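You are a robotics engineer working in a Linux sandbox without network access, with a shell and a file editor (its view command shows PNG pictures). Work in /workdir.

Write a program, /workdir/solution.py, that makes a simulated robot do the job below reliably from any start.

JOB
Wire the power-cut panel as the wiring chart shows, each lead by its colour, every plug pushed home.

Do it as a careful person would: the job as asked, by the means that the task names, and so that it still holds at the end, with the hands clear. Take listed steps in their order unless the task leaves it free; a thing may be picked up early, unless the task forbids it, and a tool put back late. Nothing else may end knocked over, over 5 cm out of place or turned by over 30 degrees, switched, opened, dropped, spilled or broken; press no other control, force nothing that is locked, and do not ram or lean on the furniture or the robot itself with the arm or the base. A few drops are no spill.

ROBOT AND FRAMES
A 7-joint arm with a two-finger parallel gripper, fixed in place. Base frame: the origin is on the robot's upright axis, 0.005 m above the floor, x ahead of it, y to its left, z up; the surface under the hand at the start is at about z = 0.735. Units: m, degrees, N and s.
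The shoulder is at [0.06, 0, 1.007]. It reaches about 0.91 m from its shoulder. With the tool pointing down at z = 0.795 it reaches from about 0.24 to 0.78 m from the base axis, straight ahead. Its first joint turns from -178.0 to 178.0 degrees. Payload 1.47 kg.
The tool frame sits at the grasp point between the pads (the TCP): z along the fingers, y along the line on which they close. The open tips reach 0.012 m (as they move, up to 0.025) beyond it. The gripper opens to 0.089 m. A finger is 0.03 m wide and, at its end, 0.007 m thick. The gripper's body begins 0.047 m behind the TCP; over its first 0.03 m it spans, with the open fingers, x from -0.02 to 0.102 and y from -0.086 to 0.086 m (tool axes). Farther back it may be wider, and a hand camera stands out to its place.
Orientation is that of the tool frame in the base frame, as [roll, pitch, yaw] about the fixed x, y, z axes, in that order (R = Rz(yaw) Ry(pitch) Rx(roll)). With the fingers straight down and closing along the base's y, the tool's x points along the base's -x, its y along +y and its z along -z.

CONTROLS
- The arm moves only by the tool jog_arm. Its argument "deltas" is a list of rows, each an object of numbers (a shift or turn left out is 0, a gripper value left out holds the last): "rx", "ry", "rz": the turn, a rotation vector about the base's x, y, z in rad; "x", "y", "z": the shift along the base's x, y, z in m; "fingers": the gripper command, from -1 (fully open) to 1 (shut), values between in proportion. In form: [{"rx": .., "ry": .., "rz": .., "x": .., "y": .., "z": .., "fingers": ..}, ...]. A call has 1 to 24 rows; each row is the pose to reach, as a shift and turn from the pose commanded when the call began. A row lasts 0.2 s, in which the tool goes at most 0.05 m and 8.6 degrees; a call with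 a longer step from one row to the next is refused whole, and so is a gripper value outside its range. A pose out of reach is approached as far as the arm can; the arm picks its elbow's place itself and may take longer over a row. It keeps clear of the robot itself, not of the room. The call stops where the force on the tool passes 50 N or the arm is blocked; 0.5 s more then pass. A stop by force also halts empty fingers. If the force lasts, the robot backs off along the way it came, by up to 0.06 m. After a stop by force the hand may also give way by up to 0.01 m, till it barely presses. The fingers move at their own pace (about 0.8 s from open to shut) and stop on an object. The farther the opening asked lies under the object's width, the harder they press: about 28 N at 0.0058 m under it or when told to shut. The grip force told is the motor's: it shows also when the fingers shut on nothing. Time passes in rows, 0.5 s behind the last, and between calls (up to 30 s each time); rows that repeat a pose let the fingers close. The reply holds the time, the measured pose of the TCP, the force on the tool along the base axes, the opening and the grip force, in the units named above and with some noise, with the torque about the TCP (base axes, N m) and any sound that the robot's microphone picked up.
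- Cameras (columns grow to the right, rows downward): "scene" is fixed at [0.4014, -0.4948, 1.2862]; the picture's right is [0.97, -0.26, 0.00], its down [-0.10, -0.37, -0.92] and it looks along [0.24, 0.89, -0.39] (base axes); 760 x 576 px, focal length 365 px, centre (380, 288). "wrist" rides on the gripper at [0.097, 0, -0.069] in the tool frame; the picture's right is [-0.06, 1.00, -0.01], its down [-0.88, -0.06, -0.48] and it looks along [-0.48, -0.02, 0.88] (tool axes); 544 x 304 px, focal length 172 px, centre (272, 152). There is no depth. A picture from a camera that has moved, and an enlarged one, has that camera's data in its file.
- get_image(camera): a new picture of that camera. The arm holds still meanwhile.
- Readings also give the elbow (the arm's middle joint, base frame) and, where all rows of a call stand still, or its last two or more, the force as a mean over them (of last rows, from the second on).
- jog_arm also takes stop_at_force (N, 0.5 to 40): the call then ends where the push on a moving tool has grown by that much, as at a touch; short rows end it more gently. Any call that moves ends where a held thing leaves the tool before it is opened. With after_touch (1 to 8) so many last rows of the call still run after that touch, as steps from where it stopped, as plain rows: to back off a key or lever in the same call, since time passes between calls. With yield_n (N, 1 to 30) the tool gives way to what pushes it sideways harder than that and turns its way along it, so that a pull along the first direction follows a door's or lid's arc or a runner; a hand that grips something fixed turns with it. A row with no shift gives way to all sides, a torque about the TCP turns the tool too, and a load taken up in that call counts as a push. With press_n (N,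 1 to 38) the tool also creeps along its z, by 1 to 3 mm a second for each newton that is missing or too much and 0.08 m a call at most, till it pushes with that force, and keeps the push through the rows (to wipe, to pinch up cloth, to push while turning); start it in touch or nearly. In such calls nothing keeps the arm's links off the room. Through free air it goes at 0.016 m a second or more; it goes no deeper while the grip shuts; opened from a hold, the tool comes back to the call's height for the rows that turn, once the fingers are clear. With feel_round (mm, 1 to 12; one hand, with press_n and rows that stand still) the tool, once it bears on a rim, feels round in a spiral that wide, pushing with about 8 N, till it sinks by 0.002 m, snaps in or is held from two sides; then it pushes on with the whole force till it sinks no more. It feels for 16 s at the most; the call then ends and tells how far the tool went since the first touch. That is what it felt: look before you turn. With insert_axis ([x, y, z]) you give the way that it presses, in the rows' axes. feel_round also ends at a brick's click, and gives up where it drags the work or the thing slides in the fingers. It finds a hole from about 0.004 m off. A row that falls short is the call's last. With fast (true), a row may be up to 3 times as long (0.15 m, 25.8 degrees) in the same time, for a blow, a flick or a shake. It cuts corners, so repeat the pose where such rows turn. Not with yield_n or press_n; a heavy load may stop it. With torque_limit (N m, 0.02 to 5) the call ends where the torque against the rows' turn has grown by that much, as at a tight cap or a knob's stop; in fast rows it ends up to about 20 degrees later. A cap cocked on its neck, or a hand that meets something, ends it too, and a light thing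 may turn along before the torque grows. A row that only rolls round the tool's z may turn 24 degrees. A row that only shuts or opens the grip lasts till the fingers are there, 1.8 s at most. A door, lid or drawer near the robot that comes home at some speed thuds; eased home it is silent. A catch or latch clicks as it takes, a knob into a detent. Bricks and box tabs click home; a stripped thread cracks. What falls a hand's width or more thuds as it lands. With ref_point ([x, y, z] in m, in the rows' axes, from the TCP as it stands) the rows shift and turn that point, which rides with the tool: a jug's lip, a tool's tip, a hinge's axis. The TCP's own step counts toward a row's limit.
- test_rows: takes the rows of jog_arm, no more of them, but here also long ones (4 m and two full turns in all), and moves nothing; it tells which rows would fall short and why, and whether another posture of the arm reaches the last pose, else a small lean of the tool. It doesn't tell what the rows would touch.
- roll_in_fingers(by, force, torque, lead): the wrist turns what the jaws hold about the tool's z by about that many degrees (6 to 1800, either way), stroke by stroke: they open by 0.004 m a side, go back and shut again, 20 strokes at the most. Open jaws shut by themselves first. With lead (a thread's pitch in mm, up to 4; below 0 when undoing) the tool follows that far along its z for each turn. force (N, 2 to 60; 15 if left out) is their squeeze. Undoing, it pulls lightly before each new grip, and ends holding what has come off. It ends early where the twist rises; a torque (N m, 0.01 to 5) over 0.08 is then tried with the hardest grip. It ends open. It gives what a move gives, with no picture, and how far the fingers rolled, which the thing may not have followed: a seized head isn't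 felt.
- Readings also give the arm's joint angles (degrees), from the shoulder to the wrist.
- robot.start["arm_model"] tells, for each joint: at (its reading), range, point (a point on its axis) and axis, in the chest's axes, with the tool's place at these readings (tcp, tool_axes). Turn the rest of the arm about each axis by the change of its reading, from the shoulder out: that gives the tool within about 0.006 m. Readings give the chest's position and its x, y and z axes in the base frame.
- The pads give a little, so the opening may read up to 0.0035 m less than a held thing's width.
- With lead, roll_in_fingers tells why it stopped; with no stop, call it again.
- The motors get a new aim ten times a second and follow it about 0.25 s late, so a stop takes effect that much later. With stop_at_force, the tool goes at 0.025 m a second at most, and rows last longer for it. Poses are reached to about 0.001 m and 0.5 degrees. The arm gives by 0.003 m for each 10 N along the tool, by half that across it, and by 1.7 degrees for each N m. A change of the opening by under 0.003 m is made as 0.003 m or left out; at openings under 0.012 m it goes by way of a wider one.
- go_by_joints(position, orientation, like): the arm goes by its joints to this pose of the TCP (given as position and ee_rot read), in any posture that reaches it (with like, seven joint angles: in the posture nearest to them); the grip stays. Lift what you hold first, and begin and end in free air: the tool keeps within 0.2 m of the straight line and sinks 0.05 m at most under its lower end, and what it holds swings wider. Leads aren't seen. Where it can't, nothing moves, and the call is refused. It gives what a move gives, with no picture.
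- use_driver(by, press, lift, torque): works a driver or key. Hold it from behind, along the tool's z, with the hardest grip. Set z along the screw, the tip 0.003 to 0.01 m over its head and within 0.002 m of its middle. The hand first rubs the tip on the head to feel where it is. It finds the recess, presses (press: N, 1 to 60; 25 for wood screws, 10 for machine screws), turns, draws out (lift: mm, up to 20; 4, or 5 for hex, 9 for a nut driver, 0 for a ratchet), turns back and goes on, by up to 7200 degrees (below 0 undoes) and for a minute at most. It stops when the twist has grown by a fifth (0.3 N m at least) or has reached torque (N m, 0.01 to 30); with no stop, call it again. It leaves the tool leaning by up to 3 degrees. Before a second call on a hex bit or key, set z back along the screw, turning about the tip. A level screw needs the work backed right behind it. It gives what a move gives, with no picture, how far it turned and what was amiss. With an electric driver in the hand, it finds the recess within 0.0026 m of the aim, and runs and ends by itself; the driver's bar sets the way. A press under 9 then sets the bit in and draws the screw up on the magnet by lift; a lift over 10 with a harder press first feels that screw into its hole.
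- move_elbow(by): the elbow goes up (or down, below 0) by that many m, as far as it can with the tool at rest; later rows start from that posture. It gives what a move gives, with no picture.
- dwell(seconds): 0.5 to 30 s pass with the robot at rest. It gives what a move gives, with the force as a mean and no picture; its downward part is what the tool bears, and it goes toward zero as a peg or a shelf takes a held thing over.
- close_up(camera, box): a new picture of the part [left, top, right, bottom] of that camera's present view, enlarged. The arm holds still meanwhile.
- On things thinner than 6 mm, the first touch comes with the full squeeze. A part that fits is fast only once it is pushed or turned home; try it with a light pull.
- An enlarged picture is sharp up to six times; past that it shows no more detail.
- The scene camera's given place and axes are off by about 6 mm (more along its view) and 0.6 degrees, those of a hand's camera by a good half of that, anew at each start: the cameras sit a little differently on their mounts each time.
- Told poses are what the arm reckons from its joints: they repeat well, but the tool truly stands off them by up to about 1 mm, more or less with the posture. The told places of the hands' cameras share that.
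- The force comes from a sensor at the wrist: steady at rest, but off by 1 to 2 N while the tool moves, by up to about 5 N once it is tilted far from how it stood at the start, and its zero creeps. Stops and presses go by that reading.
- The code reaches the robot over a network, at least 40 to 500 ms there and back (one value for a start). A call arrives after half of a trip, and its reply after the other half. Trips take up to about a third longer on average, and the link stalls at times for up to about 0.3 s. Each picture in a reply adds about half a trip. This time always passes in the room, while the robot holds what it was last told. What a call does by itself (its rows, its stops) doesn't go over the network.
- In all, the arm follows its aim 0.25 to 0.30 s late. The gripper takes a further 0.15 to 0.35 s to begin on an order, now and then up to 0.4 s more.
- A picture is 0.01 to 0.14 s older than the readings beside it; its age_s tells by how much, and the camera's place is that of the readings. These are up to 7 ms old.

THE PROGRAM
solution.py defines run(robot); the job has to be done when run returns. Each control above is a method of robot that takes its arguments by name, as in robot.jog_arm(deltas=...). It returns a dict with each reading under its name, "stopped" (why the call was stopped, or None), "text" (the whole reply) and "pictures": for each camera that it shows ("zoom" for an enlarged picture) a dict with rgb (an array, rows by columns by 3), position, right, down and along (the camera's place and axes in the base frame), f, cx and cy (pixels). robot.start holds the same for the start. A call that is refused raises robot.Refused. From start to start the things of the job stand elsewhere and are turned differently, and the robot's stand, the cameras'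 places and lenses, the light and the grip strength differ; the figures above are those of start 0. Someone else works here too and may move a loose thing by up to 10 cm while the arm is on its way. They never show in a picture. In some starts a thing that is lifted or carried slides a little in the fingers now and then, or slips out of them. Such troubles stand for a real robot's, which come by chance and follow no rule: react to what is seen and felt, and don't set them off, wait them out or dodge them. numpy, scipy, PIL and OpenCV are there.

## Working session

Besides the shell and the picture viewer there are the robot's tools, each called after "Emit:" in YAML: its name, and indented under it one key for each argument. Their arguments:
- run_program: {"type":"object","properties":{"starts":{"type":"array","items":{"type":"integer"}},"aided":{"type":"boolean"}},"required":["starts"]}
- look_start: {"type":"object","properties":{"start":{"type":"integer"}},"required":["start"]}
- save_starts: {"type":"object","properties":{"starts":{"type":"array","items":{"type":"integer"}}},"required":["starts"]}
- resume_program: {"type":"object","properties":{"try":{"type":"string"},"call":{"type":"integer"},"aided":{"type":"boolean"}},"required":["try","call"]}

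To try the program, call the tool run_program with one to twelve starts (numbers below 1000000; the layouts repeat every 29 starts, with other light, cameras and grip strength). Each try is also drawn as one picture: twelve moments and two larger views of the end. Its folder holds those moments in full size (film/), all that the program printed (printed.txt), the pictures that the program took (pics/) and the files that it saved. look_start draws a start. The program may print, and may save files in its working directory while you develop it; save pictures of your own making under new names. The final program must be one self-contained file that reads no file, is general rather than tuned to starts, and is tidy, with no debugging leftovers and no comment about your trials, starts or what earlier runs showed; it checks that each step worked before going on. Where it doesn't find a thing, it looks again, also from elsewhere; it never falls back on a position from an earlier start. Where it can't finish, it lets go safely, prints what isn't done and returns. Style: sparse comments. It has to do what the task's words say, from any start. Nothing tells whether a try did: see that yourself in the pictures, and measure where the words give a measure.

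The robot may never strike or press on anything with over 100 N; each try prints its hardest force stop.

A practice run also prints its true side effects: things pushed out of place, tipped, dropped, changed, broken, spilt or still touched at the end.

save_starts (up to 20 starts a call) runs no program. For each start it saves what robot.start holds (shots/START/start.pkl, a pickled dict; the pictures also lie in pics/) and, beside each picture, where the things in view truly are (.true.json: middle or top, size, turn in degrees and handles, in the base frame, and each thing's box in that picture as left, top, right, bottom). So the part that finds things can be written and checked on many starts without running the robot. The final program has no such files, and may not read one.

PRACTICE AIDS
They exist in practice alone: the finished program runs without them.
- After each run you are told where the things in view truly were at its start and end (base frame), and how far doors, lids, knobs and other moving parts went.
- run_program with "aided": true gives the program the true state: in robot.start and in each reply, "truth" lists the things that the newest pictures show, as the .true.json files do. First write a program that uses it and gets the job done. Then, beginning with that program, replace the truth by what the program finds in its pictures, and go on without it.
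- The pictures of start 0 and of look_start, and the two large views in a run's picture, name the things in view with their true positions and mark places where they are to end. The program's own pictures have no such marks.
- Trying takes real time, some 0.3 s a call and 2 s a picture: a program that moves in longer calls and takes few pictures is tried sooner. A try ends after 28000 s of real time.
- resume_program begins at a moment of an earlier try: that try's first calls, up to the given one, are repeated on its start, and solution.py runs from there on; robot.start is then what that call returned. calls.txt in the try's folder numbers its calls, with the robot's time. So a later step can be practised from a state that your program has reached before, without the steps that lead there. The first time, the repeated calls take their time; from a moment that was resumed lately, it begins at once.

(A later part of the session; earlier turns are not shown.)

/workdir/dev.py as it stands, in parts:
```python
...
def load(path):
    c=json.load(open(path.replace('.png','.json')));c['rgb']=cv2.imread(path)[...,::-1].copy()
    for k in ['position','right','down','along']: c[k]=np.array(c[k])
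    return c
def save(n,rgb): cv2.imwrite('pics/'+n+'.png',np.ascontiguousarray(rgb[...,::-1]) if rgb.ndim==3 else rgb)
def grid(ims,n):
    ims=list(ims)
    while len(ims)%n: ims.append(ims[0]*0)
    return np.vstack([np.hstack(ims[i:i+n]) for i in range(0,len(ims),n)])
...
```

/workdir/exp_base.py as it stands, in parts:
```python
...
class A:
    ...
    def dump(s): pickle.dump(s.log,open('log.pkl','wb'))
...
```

```bash
mkdir -p /workdir/src && cd /workdir && cat > src/a_base.py <<'E'
"""Wires the power-cut panel: six leads, each plug pushed home in the socket that the chart names.

Once the panel is found, all work is done in its frame: x along the row of sockets, y into the
devices, z up from the table, with the origin under the leftmost socket.
"""
from collections import namedtuple

import cv2
import numpy as np
from scipy import ndimage
from scipy.optimize import least_squares
from scipy.spatial.transform import Rotation

MM = 0.001
X, Y, Z = np.eye(3)
SURFACE = 0.735
FULL_OPENING = 0.0888

Kind = namedtuple("Kind", "width height tip rim")
BARREL = Kind(12 * MM, 12 * MM, 10 * MM, (7.2 * MM, 7.2 * MM))
LAN = Kind(15 * MM, 13 * MM, 13 * MM, (14 * MM, 10.2 * MM))
USB = Kind(17 * MM, 10 * MM, 9 * MM, (14 * MM, 6.3 * MM))
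BODY = 28 * MM

# The sockets from left to right, with their kind and nominal distance from the first.
SOCKETS = {
    "terminal POWER": (BARREL, 0.0), "terminal LAN": (LAN, 0.050),
    "router WAN": (LAN, 0.131), "router LAN 1": (LAN, 0.174), "router LAN 2": (LAN, 0.216),
    "router POWER": (BARREL, 0.259),
    "battery 9 V": (BARREL, 0.334), "battery 12 V": (BARREL, 0.377), "battery 24 V": (BARREL, 0.420),
    "battery USB": (USB, 0.463), "battery LIGHT": (BARREL, 0.506),
    "phone POWER": (BARREL, 0.591), "phone LAN": (LAN, 0.647),
}
CHART = {
    "red": ("terminal POWER", "battery 9 V"),
    "black": ("router POWER", "battery 12 V"),
    "yellow": ("terminal LAN", "router WAN"),
    "blue": ("router LAN 2", "phone LAN"),
    "white": ("battery USB", "phone POWER"),
    "green": ("battery LIGHT",),
}
SOCKET_HEIGHT = 0.0345


class GiveUp(Exception):
    pass


def heading(yaw):
    return np.array([np.cos(np.radians(yaw)), np.sin(np.radians(yaw)), 0.0])


def wrap(angle):
    return (angle + 180) % 360 - 180


def turned(yaw, pitch=0.0, roll=0.0):
    """Axes whose x has this heading and rises by pitch."""
    return Rotation.from_euler("ZYX", [yaw, -pitch, roll], degrees=True).as_matrix()


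def hand_axes(yaw, lean, roll=0.0):
    """Fingers down and leaning toward the heading, with the camera on that side."""
    return turned(yaw, 0, roll) @ turned(0, lean, 180)


def lattice(origin, across, columns, along, rows):
    return origin + columns[None, :, None] * across + rows[:, None, None] * along


class View:
    """A picture with its camera."""

    def __init__(self, picture):
        self.rgb = np.asarray(picture["rgb"], np.float32)
        self.pos = np.array(picture["position"], float)
        self.axes = Rotation.from_matrix(np.transpose([picture[k] for k in ("right", "down", "along")])).as_matrix()
        self.f = picture["f"]
        self.centre = np.array([picture["cx"], picture["cy"]]) - 0.5

    def correct(self, error):
        self.pos = self.pos + self.axes @ error[:3]
        self.axes = self.axes @ Rotation.from_rotvec(error[3:]).as_matrix()
        return self

    def reframe(self, origin, axes):
        self.pos, self.axes = axes.T @ (self.pos - origin), axes.T @ self.axes
        return self

    def project(self, points):
        local = (points - self.pos) @ self.axes
        return self.centre + self.f * local[..., :2] / np.maximum(local[..., 2:], 1e-3)

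    def sample(self, points, image=None):
        """The image at a 2-D array of points; NaN outside the picture."""
        pixels = np.clip(self.project(points), -9, 9999).astype(np.float32)
        return cv2.remap(self.rgb if image is None else image, pixels, None, cv2.INTER_LINEAR,
                         borderMode=cv2.BORDER_CONSTANT, borderValue=(np.nan,) * 4)


class Arm:
    """The robot's moves, readings and wrist pictures, in a frame of our choice."""

    def __init__(self, robot):
        self.robot = robot
        self.reply = robot.start
        self.origin, self.frame = np.zeros(3), np.eye(3)
        self.camera = View(robot.start["pictures"]["wrist"]).reframe(self.pos, self.axes)
        self.camera_error = np.zeros(6)
        self.reframe(SURFACE * Z)

    def reframe(self, origin, yaw=0.0):
        self.origin, self.frame = self.origin + self.frame @ origin, self.frame @ turned(yaw)

    @property
    def pos(self):
        return self.frame.T @ (self.reply["position"] - self.origin)

    @property
    def axes(self):
        return self.frame.T @ Rotation.from_euler("xyz", self.reply["ee_rot"], degrees=True).as_matrix()

    @property
    def force(self):
        return self.frame.T @ self.reply.get("mean force", self.reply["wrist_force"])

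    @property
    def opening(self):
        return self.reply["opening"]

    @property
    def angles(self):
        """Yaw (-90 to 270, so that the wrist never winds past the robot), lean and roll."""
        yaw, roll, lean = Rotation.from_matrix(self.axes @ turned(0, 0, 180)).as_euler("ZXY", degrees=True)
        return np.array([90 + wrap(yaw - 90), -lean, roll])

    def jog(self, steps, opening=None, **options):
        """Runs rows given as (shift, turn) six-vectors; tells whether they ran to their end."""
        rows = []
        for step in steps:
            values = np.r_[self.frame @ step[:3], self.frame @ step[3:]]
            rows.append(dict(zip(("x", "y", "z", "rx", "ry", "rz"), map(float, values))))
            if opening is not None:
                rows[-1]["fingers"] = float(np.clip(1 - 2 * opening / FULL_OPENING, -1, 1))
        self.reply = self.robot.jog_arm(deltas=rows, **options)
        return not self.reply["stopped"]

    def shift(self, by, step=0.03, settle=0, **options):
        count = int(np.clip(np.ceil(np.linalg.norm(by) / step), 1, 24 - settle))
        return self.jog([np.r_[by * min(1, (i + 1) / count), 0, 0, 0] for i in range(count + settle)], **options)

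    def fingers(self, opening):
        self.shift(np.zeros(3), settle=4, opening=opening)

    def move(self, pos, yaw, lean, roll=0.0, step=0.04, settle=0, **options):
        start, angles = self.pos, self.angles
        swing = np.array([90 + wrap(yaw - 90), lean, roll]) - angles
        count = int(max(np.linalg.norm(pos - start) / step, np.linalg.norm(swing) / 7)) + 1
        parts = np.minimum(1, np.arange(1, count + settle + 1) / count)
        for chunk in np.array_split(parts, (len(parts) + 23) // 24):
            here, axes = self.pos, self.axes
            steps = [np.r_[start + part * (pos - start) - here,
                           Rotation.from_matrix(hand_axes(*(angles + part * swing)) @ axes.T).as_rotvec()]
                     for part in chunk]
            if not self.jog(steps, **options) or np.linalg.norm(here + steps[-1][:3] - self.pos) > 8 * MM:
                return False
        return True

    def camera_to(self, pos, yaw, lean, **options):
        return self.move(pos - hand_axes(yaw, lean) @ self.camera.pos, yaw, lean, settle=1, **options)

    def unwind(self, pos, yaw, lean):
        """Goes to a pose in free air in the plain posture: elbow up, wrist near its middle."""
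        target = self.origin + self.frame @ pos
        toward = target - self.reply["chest position"]
        orientation = Rotation.from_matrix(self.frame @ hand_axes(yaw, lean)).as_euler("xyz", degrees=True)
        self.reply = self.robot.go_by_joints(
            position=target.tolist(), orientation=orientation.tolist(),
            like=[float(np.degrees(np.arctan2(toward[1], toward[0]))), 0, 0, 110, 0, 50, 0])

    def look(self, at=None, zoom=1.0):
        if at is None:
            picture = self.robot.get_image(camera="wrist")["pictures"]["wrist"]
        else:
            size = np.array(self.camera.rgb.shape[1::-1])
            half = size / (2 * zoom)
            middle = np.clip(self.camera.project(self.axes.T @ (at - self.pos)), half, size - half)
            box = np.r_[middle - half, middle + half].tolist()
            picture = self.robot.close_up(camera="wrist", box=box)["pictures"]["zoom"]
        return View(picture).correct(self.camera_error).reframe(self.origin, self.frame)

    def zoom_for(self, span, distance):
        return float(np.clip(self.camera.rgb.shape[1] * distance / (span * self.camera.f), 1, 6))


E
cat > src/b_panel.py <<'E'
# ---------------------------------------------------------------- the panel

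def spot_panel(view, base):
    """Best match of the row white - black - warm-coloured - grey that faces the base: score, origin, yaw."""
    cell = 0.005
    red, least, grey = view.rgb[..., 0], view.rgb[..., 1:].min(2), view.rgb.mean(2)
    warm = np.clip(((red - least) / (red + 25) - 0.15) / 0.25, 0, 1) * (red > view.rgb[..., 1])
    image = np.dstack([warm, np.log(grey + 15)]).astype(np.float32)
    columns, rows = np.arange(-0.9, 0.9, cell), np.arange(0.25, 1.05, cell)
    best = (-1.0, None, None)
    for yaw in np.arange(-180, 180, 1.5):
        points = lattice(base * [1, 1, 0] + 0.06 * Z, heading(yaw), columns, heading(yaw + 90), rows)
        top = view.sample(points, image)
        seen = np.isfinite(top[..., 0]).astype(np.float32)
        top = np.dstack([np.nan_to_num(top), seen])

        def patch(x, y, length, depth):
            mean = cv2.blur(top, (int(length / cell) | 1, int(depth / cell) | 1), borderType=cv2.BORDER_CONSTANT)
            mean = np.roll(mean, (-round(y / cell), -round(x / cell)), (0, 1))
            return np.where(mean[..., 2:] > 0.5, mean[..., :2] / np.maximum(mean[..., 2:], 0.5), np.nan)

        terminal, router = patch(0.025, 0.04, 0.10, 0.07), patch(0.195, 0.05, 0.17, 0.09)
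        battery, phone = patch(0.42, 0.05, 0.22, 0.10), patch(0.62, 0.05, 0.11, 0.09)
        around = (patch(0.42, -0.04, 0.22, 0.05) + patch(0.42, 0.135, 0.22, 0.05)) / 2
        colour = battery[..., 0] - (router[..., 0] + phone[..., 0] + around[..., 0]) / 2
        shade = np.clip(terminal[..., 1] - router[..., 1], 0, 1.5)
        score = np.nan_to_num(colour * shade)
        if score.max() > best[0]:
            best = (score.max(), points.reshape(-1, 3)[score.argmax()] * [1, 1, 0], yaw)
    return best


E
cat > build.sh <<'E'
#!/bin/bash
cd /workdir; cat src/[a-y]_*.py > lib.py; cat lib.py ${1:-src/z_main.py} > solution.py
E
chmod +x build.sh; touch src/z_main.py; ./build.sh; cat > t1.py <<'E'
from dev import *
import lib,time
for i in range(29):
    s=start(i);o=[];t=time.time()
    for cam in ['scene','wrist']:
        v=lib.View(s['pictures'][cam]).reframe(Z*0.735,np.eye(3))
        sc,p,y=lib.spot_panel(v,np.zeros(3));o.append('%.2f %s %.1f'%(sc,p[:2].round(3),y))
    print(i,*o,round(time.time()-t,1),sep=' | ')
E
python3 t1.py
```

```text
0 | 0.65 [0.097 0.63 ] -28.5 | 0.58 [0.129 0.705] -40.5 | 5.3
1 | 0.93 [0.409 0.415] -58.5 | 0.91 [0.432 0.405] -58.5 | 5.5
2 | 0.85 [0.311 0.536] -58.5 | 0.92 [0.304 0.536] -48.0 | 5.4
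3 | 0.90 [0.425 0.488] -49.5 | 0.99 [0.436 0.514] -54.0 | 5.4
4 | 0.91 [0.124 0.623] -33.0 | 0.93 [ 1.201 -0.153] -132.0 | 5.3
5 | 0.94 [0.334 0.573] -51.0 | 0.43 [0.364 0.552] -51.0 | 5.3
6 | 0.83 [0.361 0.55 ] -58.5 | 0.55 [ 0.764 -0.157] -81.0 | 5.3
7 | 0.79 [0.121 0.669] -30.0 | 0.67 [0.117 0.663] -36.0 | 5.0
8 | 0.68 [0.127 0.65 ] -39.0 | 0.29 [0.911 0.855] -84.0 | 5.3
9 | 0.83 [0.173 0.694] -34.5 | 0.48 [0.175 0.701] -36.0 | 5.5
10 | 0.72 [0.199 0.588] -42.0 | 0.91 [0.209 0.616] -33.0 | 5.6
11 | 1.11 [0.139 0.601] -31.5 | 0.33 [0.869 0.385] -79.5 | 5.5
12 | 0.68 [0.41 0.45] -61.5 | 0.83 [0.405 0.455] -54.0 | 5.2
13 | 0.76 [0.399 0.42 ] -58.5 | 0.69 [0.418 0.456] -58.5 | 5.4
14 | 0.87 [0.276 0.59 ] -54.0 | 0.64 [0.244 0.566] -54.0 | 5.4
15 | 0.82 [0.285 0.535] -54.0 | 0.31 [ 1.208 -0.352] -144.0 | 5.2
16 | 0.90 [0.345 0.512] -63.0 | 1.07 [0.359 0.525] -58.5 | 5.3
17 | 0.86 [0.424 0.418] -58.5 | 0.61 [0.404 0.388] -57.0 | 5.4
18 | 0.79 [0.311 0.541] -54.0 | 0.81 [ 1.121 -0.524] -151.5 | 5.6
19 | 0.87 [0.31  0.529] -55.5 | 0.93 [0.329 0.547] -46.5 | 5.5
20 | 0.74 [0.362 0.562] -48.0 | 0.22 [ 1.235 -0.462] -151.5 | 5.4
21 | 0.66 [0.397 0.534] -55.5 | 0.83 [0.369 0.529] -52.5 | 5.5
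22 | 0.95 [0.226 0.566] -45.0 | 0.22 [0.643 0.367] -82.5 | 5.7
23 | 0.89 [0.307 0.487] -51.0 | 0.21 [ 0.766 -0.021] -70.5 | 5.4
24 | 0.79 [0.355 0.547] -49.5 | 0.91 [0.365 0.566] -51.0 | 5.5
25 | 0.88 [0.198 0.6  ] -31.5 | 0.90 [0.21  0.596] -34.5 | 5.4
26 | 0.94 [0.173 0.579] -37.5 | 0.15 [ 0.885 -0.363] -82.5 | 5.3
27 | 0.82 [0.402 0.54 ] -58.5 | 0.96 [0.387 0.57 ] -60.0 | 5.1
28 | 0.94 [0.323 0.57 ] -51.0 | 1.07 [0.319 0.579] -52.5 | 5.1
```

```bash
cd /workdir && python3 - <<'E'
s=open('src/b_panel.py').read()
s=s.replace('def spot_panel(view, base):','def spot_panel(view, yaws):').replace('for yaw in np.arange(-180, 180, 1.5):','for yaw in yaws:').replace('base * [1, 1, 0] + 0.06 * Z','0.06 * Z')
s+='''def panel_guesses(arm):
    """Rough places of the panel, each confirmed from above; the hand looks round if the first fails."""
    def views():
        yield View(arm.robot.start["pictures"]["scene"]).reframe(arm.origin, arm.frame)
        first = np.degrees(np.arctan2(*arm.robot.start["position"][1::-1]))
        for turn in (0, 40, 80, -40):
            arm.unwind(0.42 * heading(first + turn) + 0.33 * Z, first + turn, 15)
            yield arm.look()

    for view in views():
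        score, origin, yaw = spot_panel(view, np.arange(-180, 180, 4.0))
        if score > 0.3:
            arm.unwind(origin + turned(yaw) @ [0.33, -0.17, 0.3], yaw + 90, 20)
            score, origin, yaw = spot_panel(arm.look(), yaw + np.arange(-24, 24, 0.75))
            if score > 0.5:
                yield origin, yaw


def scan_panel(arm):
    """Pictures of the print and the sockets, with the hand turned three ways."""
    views = []
    stations = np.linspace(0.03, 0.62, 6)
    for yaw, lean, places in ((5, 22, stations), (90, 25, (0.46, 0.2)), (175, 3, stations)):
        for x in places:
            arm.camera_to(np.array([x, -0.13, 0.195]) + 0.055 * heading(yaw), yaw, lean)
            views.append(arm.look(np.array([x, 0.012, 0.045]), arm.zoom_for(0.34, 0.16)))
    return views


def match_print(views):
    """Features on the devices' tops that two views share: the views' numbers and the rays in each."""
    cell, sift, found = 0.5 * MM, cv2.SIFT_create(contrastThreshold=0.02), []
    corner = np.array([-0.06, 0.075, 0.057])
    points = lattice(corner, X, np.arange(0, 0.78, cell), -Y, np.arange(0, 0.11, cell))
    for view in views:
        grey = view.sample(points).mean(2)
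        inside = cv2.erode(np.isfinite(grey).astype(np.uint8), np.ones((15, 15)))
        keys, looks = sift.detectAndCompute(np.nan_to_num(grey).astype(np.uint8), inside)
        places = corner + (np.reshape([key.pt for key in keys], (-1, 2)) - 0.25) @ [X, -Y] * cell
        found.append((places, looks, (places - view.pos) @ view.axes))
    pairs, rays = [], []
    for i, (places, looks, ray) in enumerate(found):
        for j, (places2, looks2, ray2) in enumerate(found[:i]):
            if min(len(places), len(places2)) < 2:
                continue
            good = [m for m, second in cv2.BFMatcher().knnMatch(looks, looks2, 2)
                    if m.distance < 0.7 * second.distance
                    and np.linalg.norm(places[m.queryIdx] - places2[m.trainIdx]) < 0.04]
            for m in sorted(good, key=lambda m: m.distance)[:40] if len(good) > 11 else []:
                pairs.append((i, j))
                rays.append((ray[m.queryIdx], ray2[m.trainIdx]))
    return np.array(pairs), np.array(rays)


def calibrate(views):
    """Finds how the camera truly sits on the hand and corrects the views. Gives that error and the print's points."""
    pairs, rays = match_print(views)
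    if len(pairs) < 150:
        return None, None
    places, axes = np.array([v.pos for v in views]), np.array([v.axes for v in views])
    spread = np.r_[[4 * MM] * 3, [0.007] * 3, [0.25 * MM] * places.size]

    def meet(unknown):
        error = unknown * spread
        eyes = (places + axes @ error[:3] + error[6:].reshape(-1, 3))[pairs]
        lines = np.einsum("nkij,nkj->nki", (axes @ Rotation.from_rotvec(error[3:6]).as_matrix())[pairs], rays)
        normal, base = np.cross(lines[:, 0], lines[:, 1]), eyes[:, 1] - eyes[:, 0]
        size = np.linalg.norm(normal, axis=1)
        reach = (np.cross(base, lines[:, 1]) * normal).sum(1) / size ** 2
        return (base * normal).sum(1) / size, eyes[:, 0] + reach[:, None] * lines[:, 0]

    unknown = np.zeros(len(spread))
    for noise in (3 * MM, 0.8 * MM, 0.25 * MM):
        unknown = least_squares(lambda u: np.r_[np.arctan(meet(u)[0] / noise), u], unknown, max_nfev=40).x
    error, (miss, points) = unknown * spread, meet(unknown)
    for view, sag in zip(views, error[6:].reshape(-1, 3)):
        view.correct(error[:6]).pos += sag
    return error[:6], points[abs(miss) < 0.3 * MM]


'''
open('src/b_panel.py','w').write(s)
E
cat > src/z_collect.py <<'E'
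def run(robot):
    import pickle
    arm = Arm(robot)
    origin, yaw = next(panel_guesses(arm))
    arm.reframe(origin, yaw)
    views = scan_panel(arm)
    raw = pickle.dumps([v.__dict__ for v in views])
    err, pts = calibrate(views)
    arm.camera_error = err
    print(np.round(origin, 3), yaw, np.round(err * 1000, 1), len(pts), arm.reply['elbow'])
    tops = []
    arm.unwind(np.array([0.55, -0.2, 0.2]), 90, 20)
    for x in (0.72, 0.55, 0.38, 0.21, 0.04):
        ok = arm.camera_to(np.array([x, -0.11, 0.29]), 90, 20)
        if not ok: print('short', x, arm.reply['text'])
        tops.append(arm.look(np.array([x, -0.13, 0.0]), arm.zoom_for(0.56, 0.29)))
    truth = robot.get_image(camera='wrist').get('truth')
    arm.camera_to(np.array([0.5, -0.13, 0.28]), 90, 35)
    arm.camera_to(np.array([0.5, -0.03, 0.33]), 90, 45)
    chart = arm.look(np.array([0.52, 0.2, 0.17]), 1.6)
    def pack(v): return dict(v, rgb=v['rgb'].astype(np.uint8))
    pickle.dump(dict(origin=arm.origin, frame=arm.frame, err=err, raw=[pack(v) for v in pickle.loads(raw)], tops=[pack(v.__dict__) for v in tops], chart=pack(chart.__dict__)), open('data.pkl', 'wb'))
E
./build.sh src/z_collect.py; df -h /workdir
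```

```text
Filesystem      Size  Used Avail Use% Mounted on
/dev/vda        252G  1.5G   80G   2% /
```

Emit:
run_program:
  starts: [0,3]
  aided: true

```text
start 0: the program ran to its end; ended at 56 s after 45 calls; force stops 0; side effects: none; picture: runs/007_start0/film.png
truly, at the start (base frame, m): red lead middle [0.22, 0.38, 0.737]; red plug middle [0.02, 0.503, 0.741], turned 79.0 degrees; red plug middle [0.413, 0.236, 0.741], turned -96.0 degrees; black lead middle [0.228, 0.505, 0.738]; black plug middle [0.121, 0.615, 0.741], turned 24.0 degrees; black plug middle [0.376, 0.454, 0.741], turned -101.0 degrees; yellow lead middle [0.149, 0.528, 0.738]; yellow plug middle [0.011, 0.586, 0.741], turned 75.0 degrees; yellow plug middle [0.272, 0.442, 0.741], turned -113.0 degrees; blue lead middle [0.44, 0.307, 0.738]; blue plug middle [0.156, 0.449, 0.742], turned 63.0 degrees; blue plug middle [0.682, 0.119, 0.741], turned -157.0 degrees; white lead middle [0.527, 0.295, 0.739]; white plug middle [0.416, 0.345, 0.74], turned 39.0 degrees; white plug middle [0.655, 0.258, 0.742], turned -107.0 degrees; green lead middle [0.617, 0.277, 0.739]
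truly, at the end (base frame, m): red lead middle [0.22, 0.38, 0.737]; red plug middle [0.02, 0.503, 0.741], turned 79.0 degrees; red plug middle [0.413, 0.236, 0.741], turned -96.0 degrees; black lead middle [0.228, 0.505, 0.738]; black plug middle [0.121, 0.615, 0.741], turned 24.0 degrees; black plug middle [0.376, 0.454, 0.741], turned -101.0 degrees; yellow lead middle [0.149, 0.528, 0.738]; yellow plug middle [0.011, 0.586, 0.741], turned 75.0 degrees; yellow plug middle [0.272, 0.442, 0.741], turned -113.0 degrees; blue lead middle [0.44, 0.307, 0.738]; blue plug middle [0.156, 0.449, 0.742], turned 63.0 degrees; blue plug middle [0.682, 0.119, 0.741], turned -157.0 degrees; white lead middle [0.527, 0.295, 0.739]; white plug middle [0.416, 0.345, 0.74], turned 39.0 degrees; white plug middle [0.655, 0.258, 0.742], turned -107.0 degrees; green lead middle [0.617, 0.277, 0.739]
[0.099 0.676 0.   ] -37.75 [-4.1 -4.9  5.2  0.3  0.3 -0.8] 803 [0.155, 0.1301, 1.2572]

start 3: the program ran to its end; ended at 53 s after 45 calls; force stops 0; side effects: none; picture: runs/007_start3/film.png
truly, at the start (base frame, m): red lead middle [0.533, 0.129, 0.751]; red plug middle [0.385, 0.351, 0.755], turned 32.0 degrees; red plug middle [0.676, -0.092, 0.755], turned -129.0 degrees; black lead middle [0.487, 0.274, 0.751]; black plug middle [0.396, 0.405, 0.755], turned 22.0 degrees; black plug middle [0.578, 0.152, 0.755], turned -176.0 degrees; yellow lead middle [0.416, 0.318, 0.751]; yellow plug middle [0.328, 0.443, 0.755], turned 35.0 degrees; yellow plug middle [0.504, 0.192, 0.755], turned -144.0 degrees; blue lead middle [0.503, 0.097, 0.751]; blue plug middle [0.317, 0.334, 0.755], turned 50.0 degrees; blue plug middle [0.686, -0.147, 0.755], turned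 -128.0 degrees; white lead middle [0.786, -0.067, 0.753]; white plug middle [0.725, 0.054, 0.754], turned 29.0 degrees; white plug middle [0.859, -0.181, 0.755], turned -137.0 degrees; green lead middle [0.785, -0.057, 0.753]
truly, at the end (base frame, m): red lead middle [0.533, 0.129, 0.751]; red plug middle [0.385, 0.351, 0.755], turned 32.0 degrees; red plug middle [0.676, -0.092, 0.755], turned -129.0 degrees; black lead middle [0.487, 0.274, 0.751]; black plug middle [0.396, 0.405, 0.755], turned 22.0 degrees; black plug middle [0.578, 0.152, 0.755], turned -176.0 degrees; yellow lead middle [0.416, 0.318, 0.751]; yellow plug middle [0.328, 0.443, 0.755], turned 35.0 degrees; yellow plug middle [0.504, 0.192, 0.755], turned -144.0 degrees; blue lead middle [0.503, 0.097, 0.751]; blue plug middle [0.317, 0.334, 0.755], turned 50.0 degrees; blue plug middle [0.686, -0.147, 0.755], turned -128.0 degrees; white lead middle [0.786, -0.067, 0.753]; white plug middle [0.725, 0.054, 0.754], turned 29.0 degrees; white plug middle [0.859, -0.181, 0.755], turned -137.0 degrees; green lead middle [0.785, -0.057, 0.753]
[0.428 0.509 0.   ] -54.0 [-0.6 -2.5 -0.8 -0.4 -0.2 -7.6] 803 [0.2879, -0.126, 1.152]
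```

```bash
cd /workdir && cat >> dev.py <<'E'
def mkview(d):
    import lib
    v=lib.View.__new__(lib.View);v.__dict__.update(d);v.rgb=v.rgb.astype(np.float32);return v
def u8(a): return np.clip(np.nan_to_num(a),0,255).astype(np.uint8)
E
python3 - <<'E'
from dev import *
D=pickle.load(open('runs/007_start3/data.pkl','rb'))
save('m1',grid([v['rgb'] for v in D['raw'][:14:2]+D['tops'][:4]+[D['chart']]],3))
E
```

```text
(no output)
```

View /workdir/pics/m1.png

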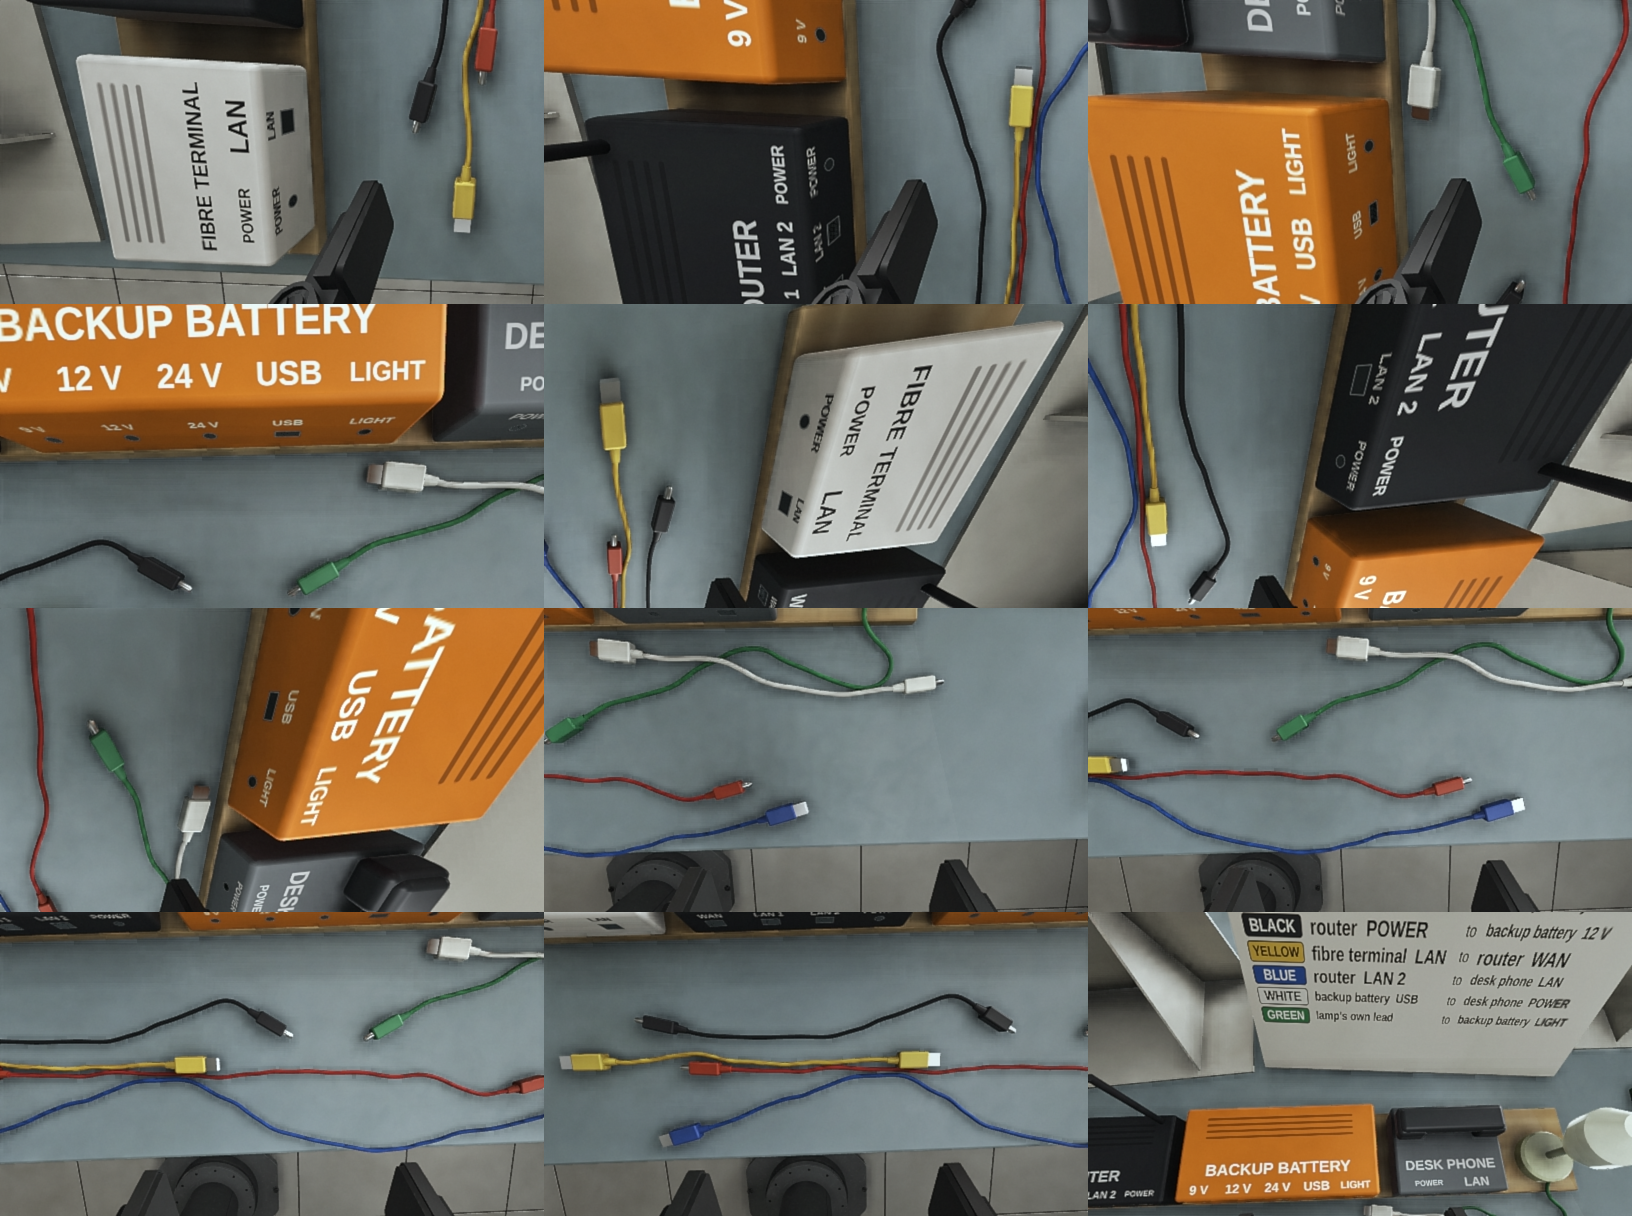

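```bash
cd /workdir && python3 - <<'E'
s=open('src/b_panel.py').read()
s=s.replace('''            score, origin, yaw = spot_panel(arm.look(), yaw + np.arange(-24, 24, 0.75))
''','''            above = arm.look()
            _, origin, yaw = spot_panel(above, yaw + np.arange(-24, 24, 2.0))
            score, origin, yaw = spot_panel(above, [edge_heading(above, origin + 0.33 * heading(yaw), yaw)])
''')
s=s.replace('''def panel_guesses''','''def edge_heading(view, middle, yaw):
    """The heading near yaw along which the panel's long edges run."""
    def sharpness(angle):
        points = lattice(middle + 0.05 * Z, heading(angle), np.arange(-0.33, 0.33, 0.003),
                         heading(angle + 90), np.arange(-0.05, 0.1, 0.001))
        return (np.nansum(np.diff(np.log(view.sample(points) + 15), axis=0), axis=1) ** 2).sum()

    return max(yaw + np.arange(-14, 14, 0.25), key=sharpness)


def panel_guesses''')
s=s.replace("0.055 * heading(yaw), yaw, lean)","0.055 * heading(yaw), yaw, lean, opening=0.014)")
open('src/b_panel.py','w').write(s)
s=open('src/z_collect.py').read()
i=s.index("    truth = ");j=s.index("    def pack")
s=s[:i]+'''    sc = View(robot.start['pictures']['scene']).reframe(arm.origin, arm.frame)
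    c = np.clip(sc.project(np.array([0.55, 0.2, 0.15])), [110, 84], [650, 492])
    chart = View(robot.close_up(camera='scene', box=[c[0]-110, c[1]-84, c[0]+110, c[1]+84])['pictures']['zoom']).reframe(arm.origin, arm.frame)
'''+s[j:]
s=s.replace("(0.72, 0.55, 0.38, 0.21, 0.04)","(0.76, 0.56, 0.37, 0.18, -0.01)")
open('src/z_collect.py','w').write(s)
E
./build.sh src/z_collect.py
```

```text
(no output)
```

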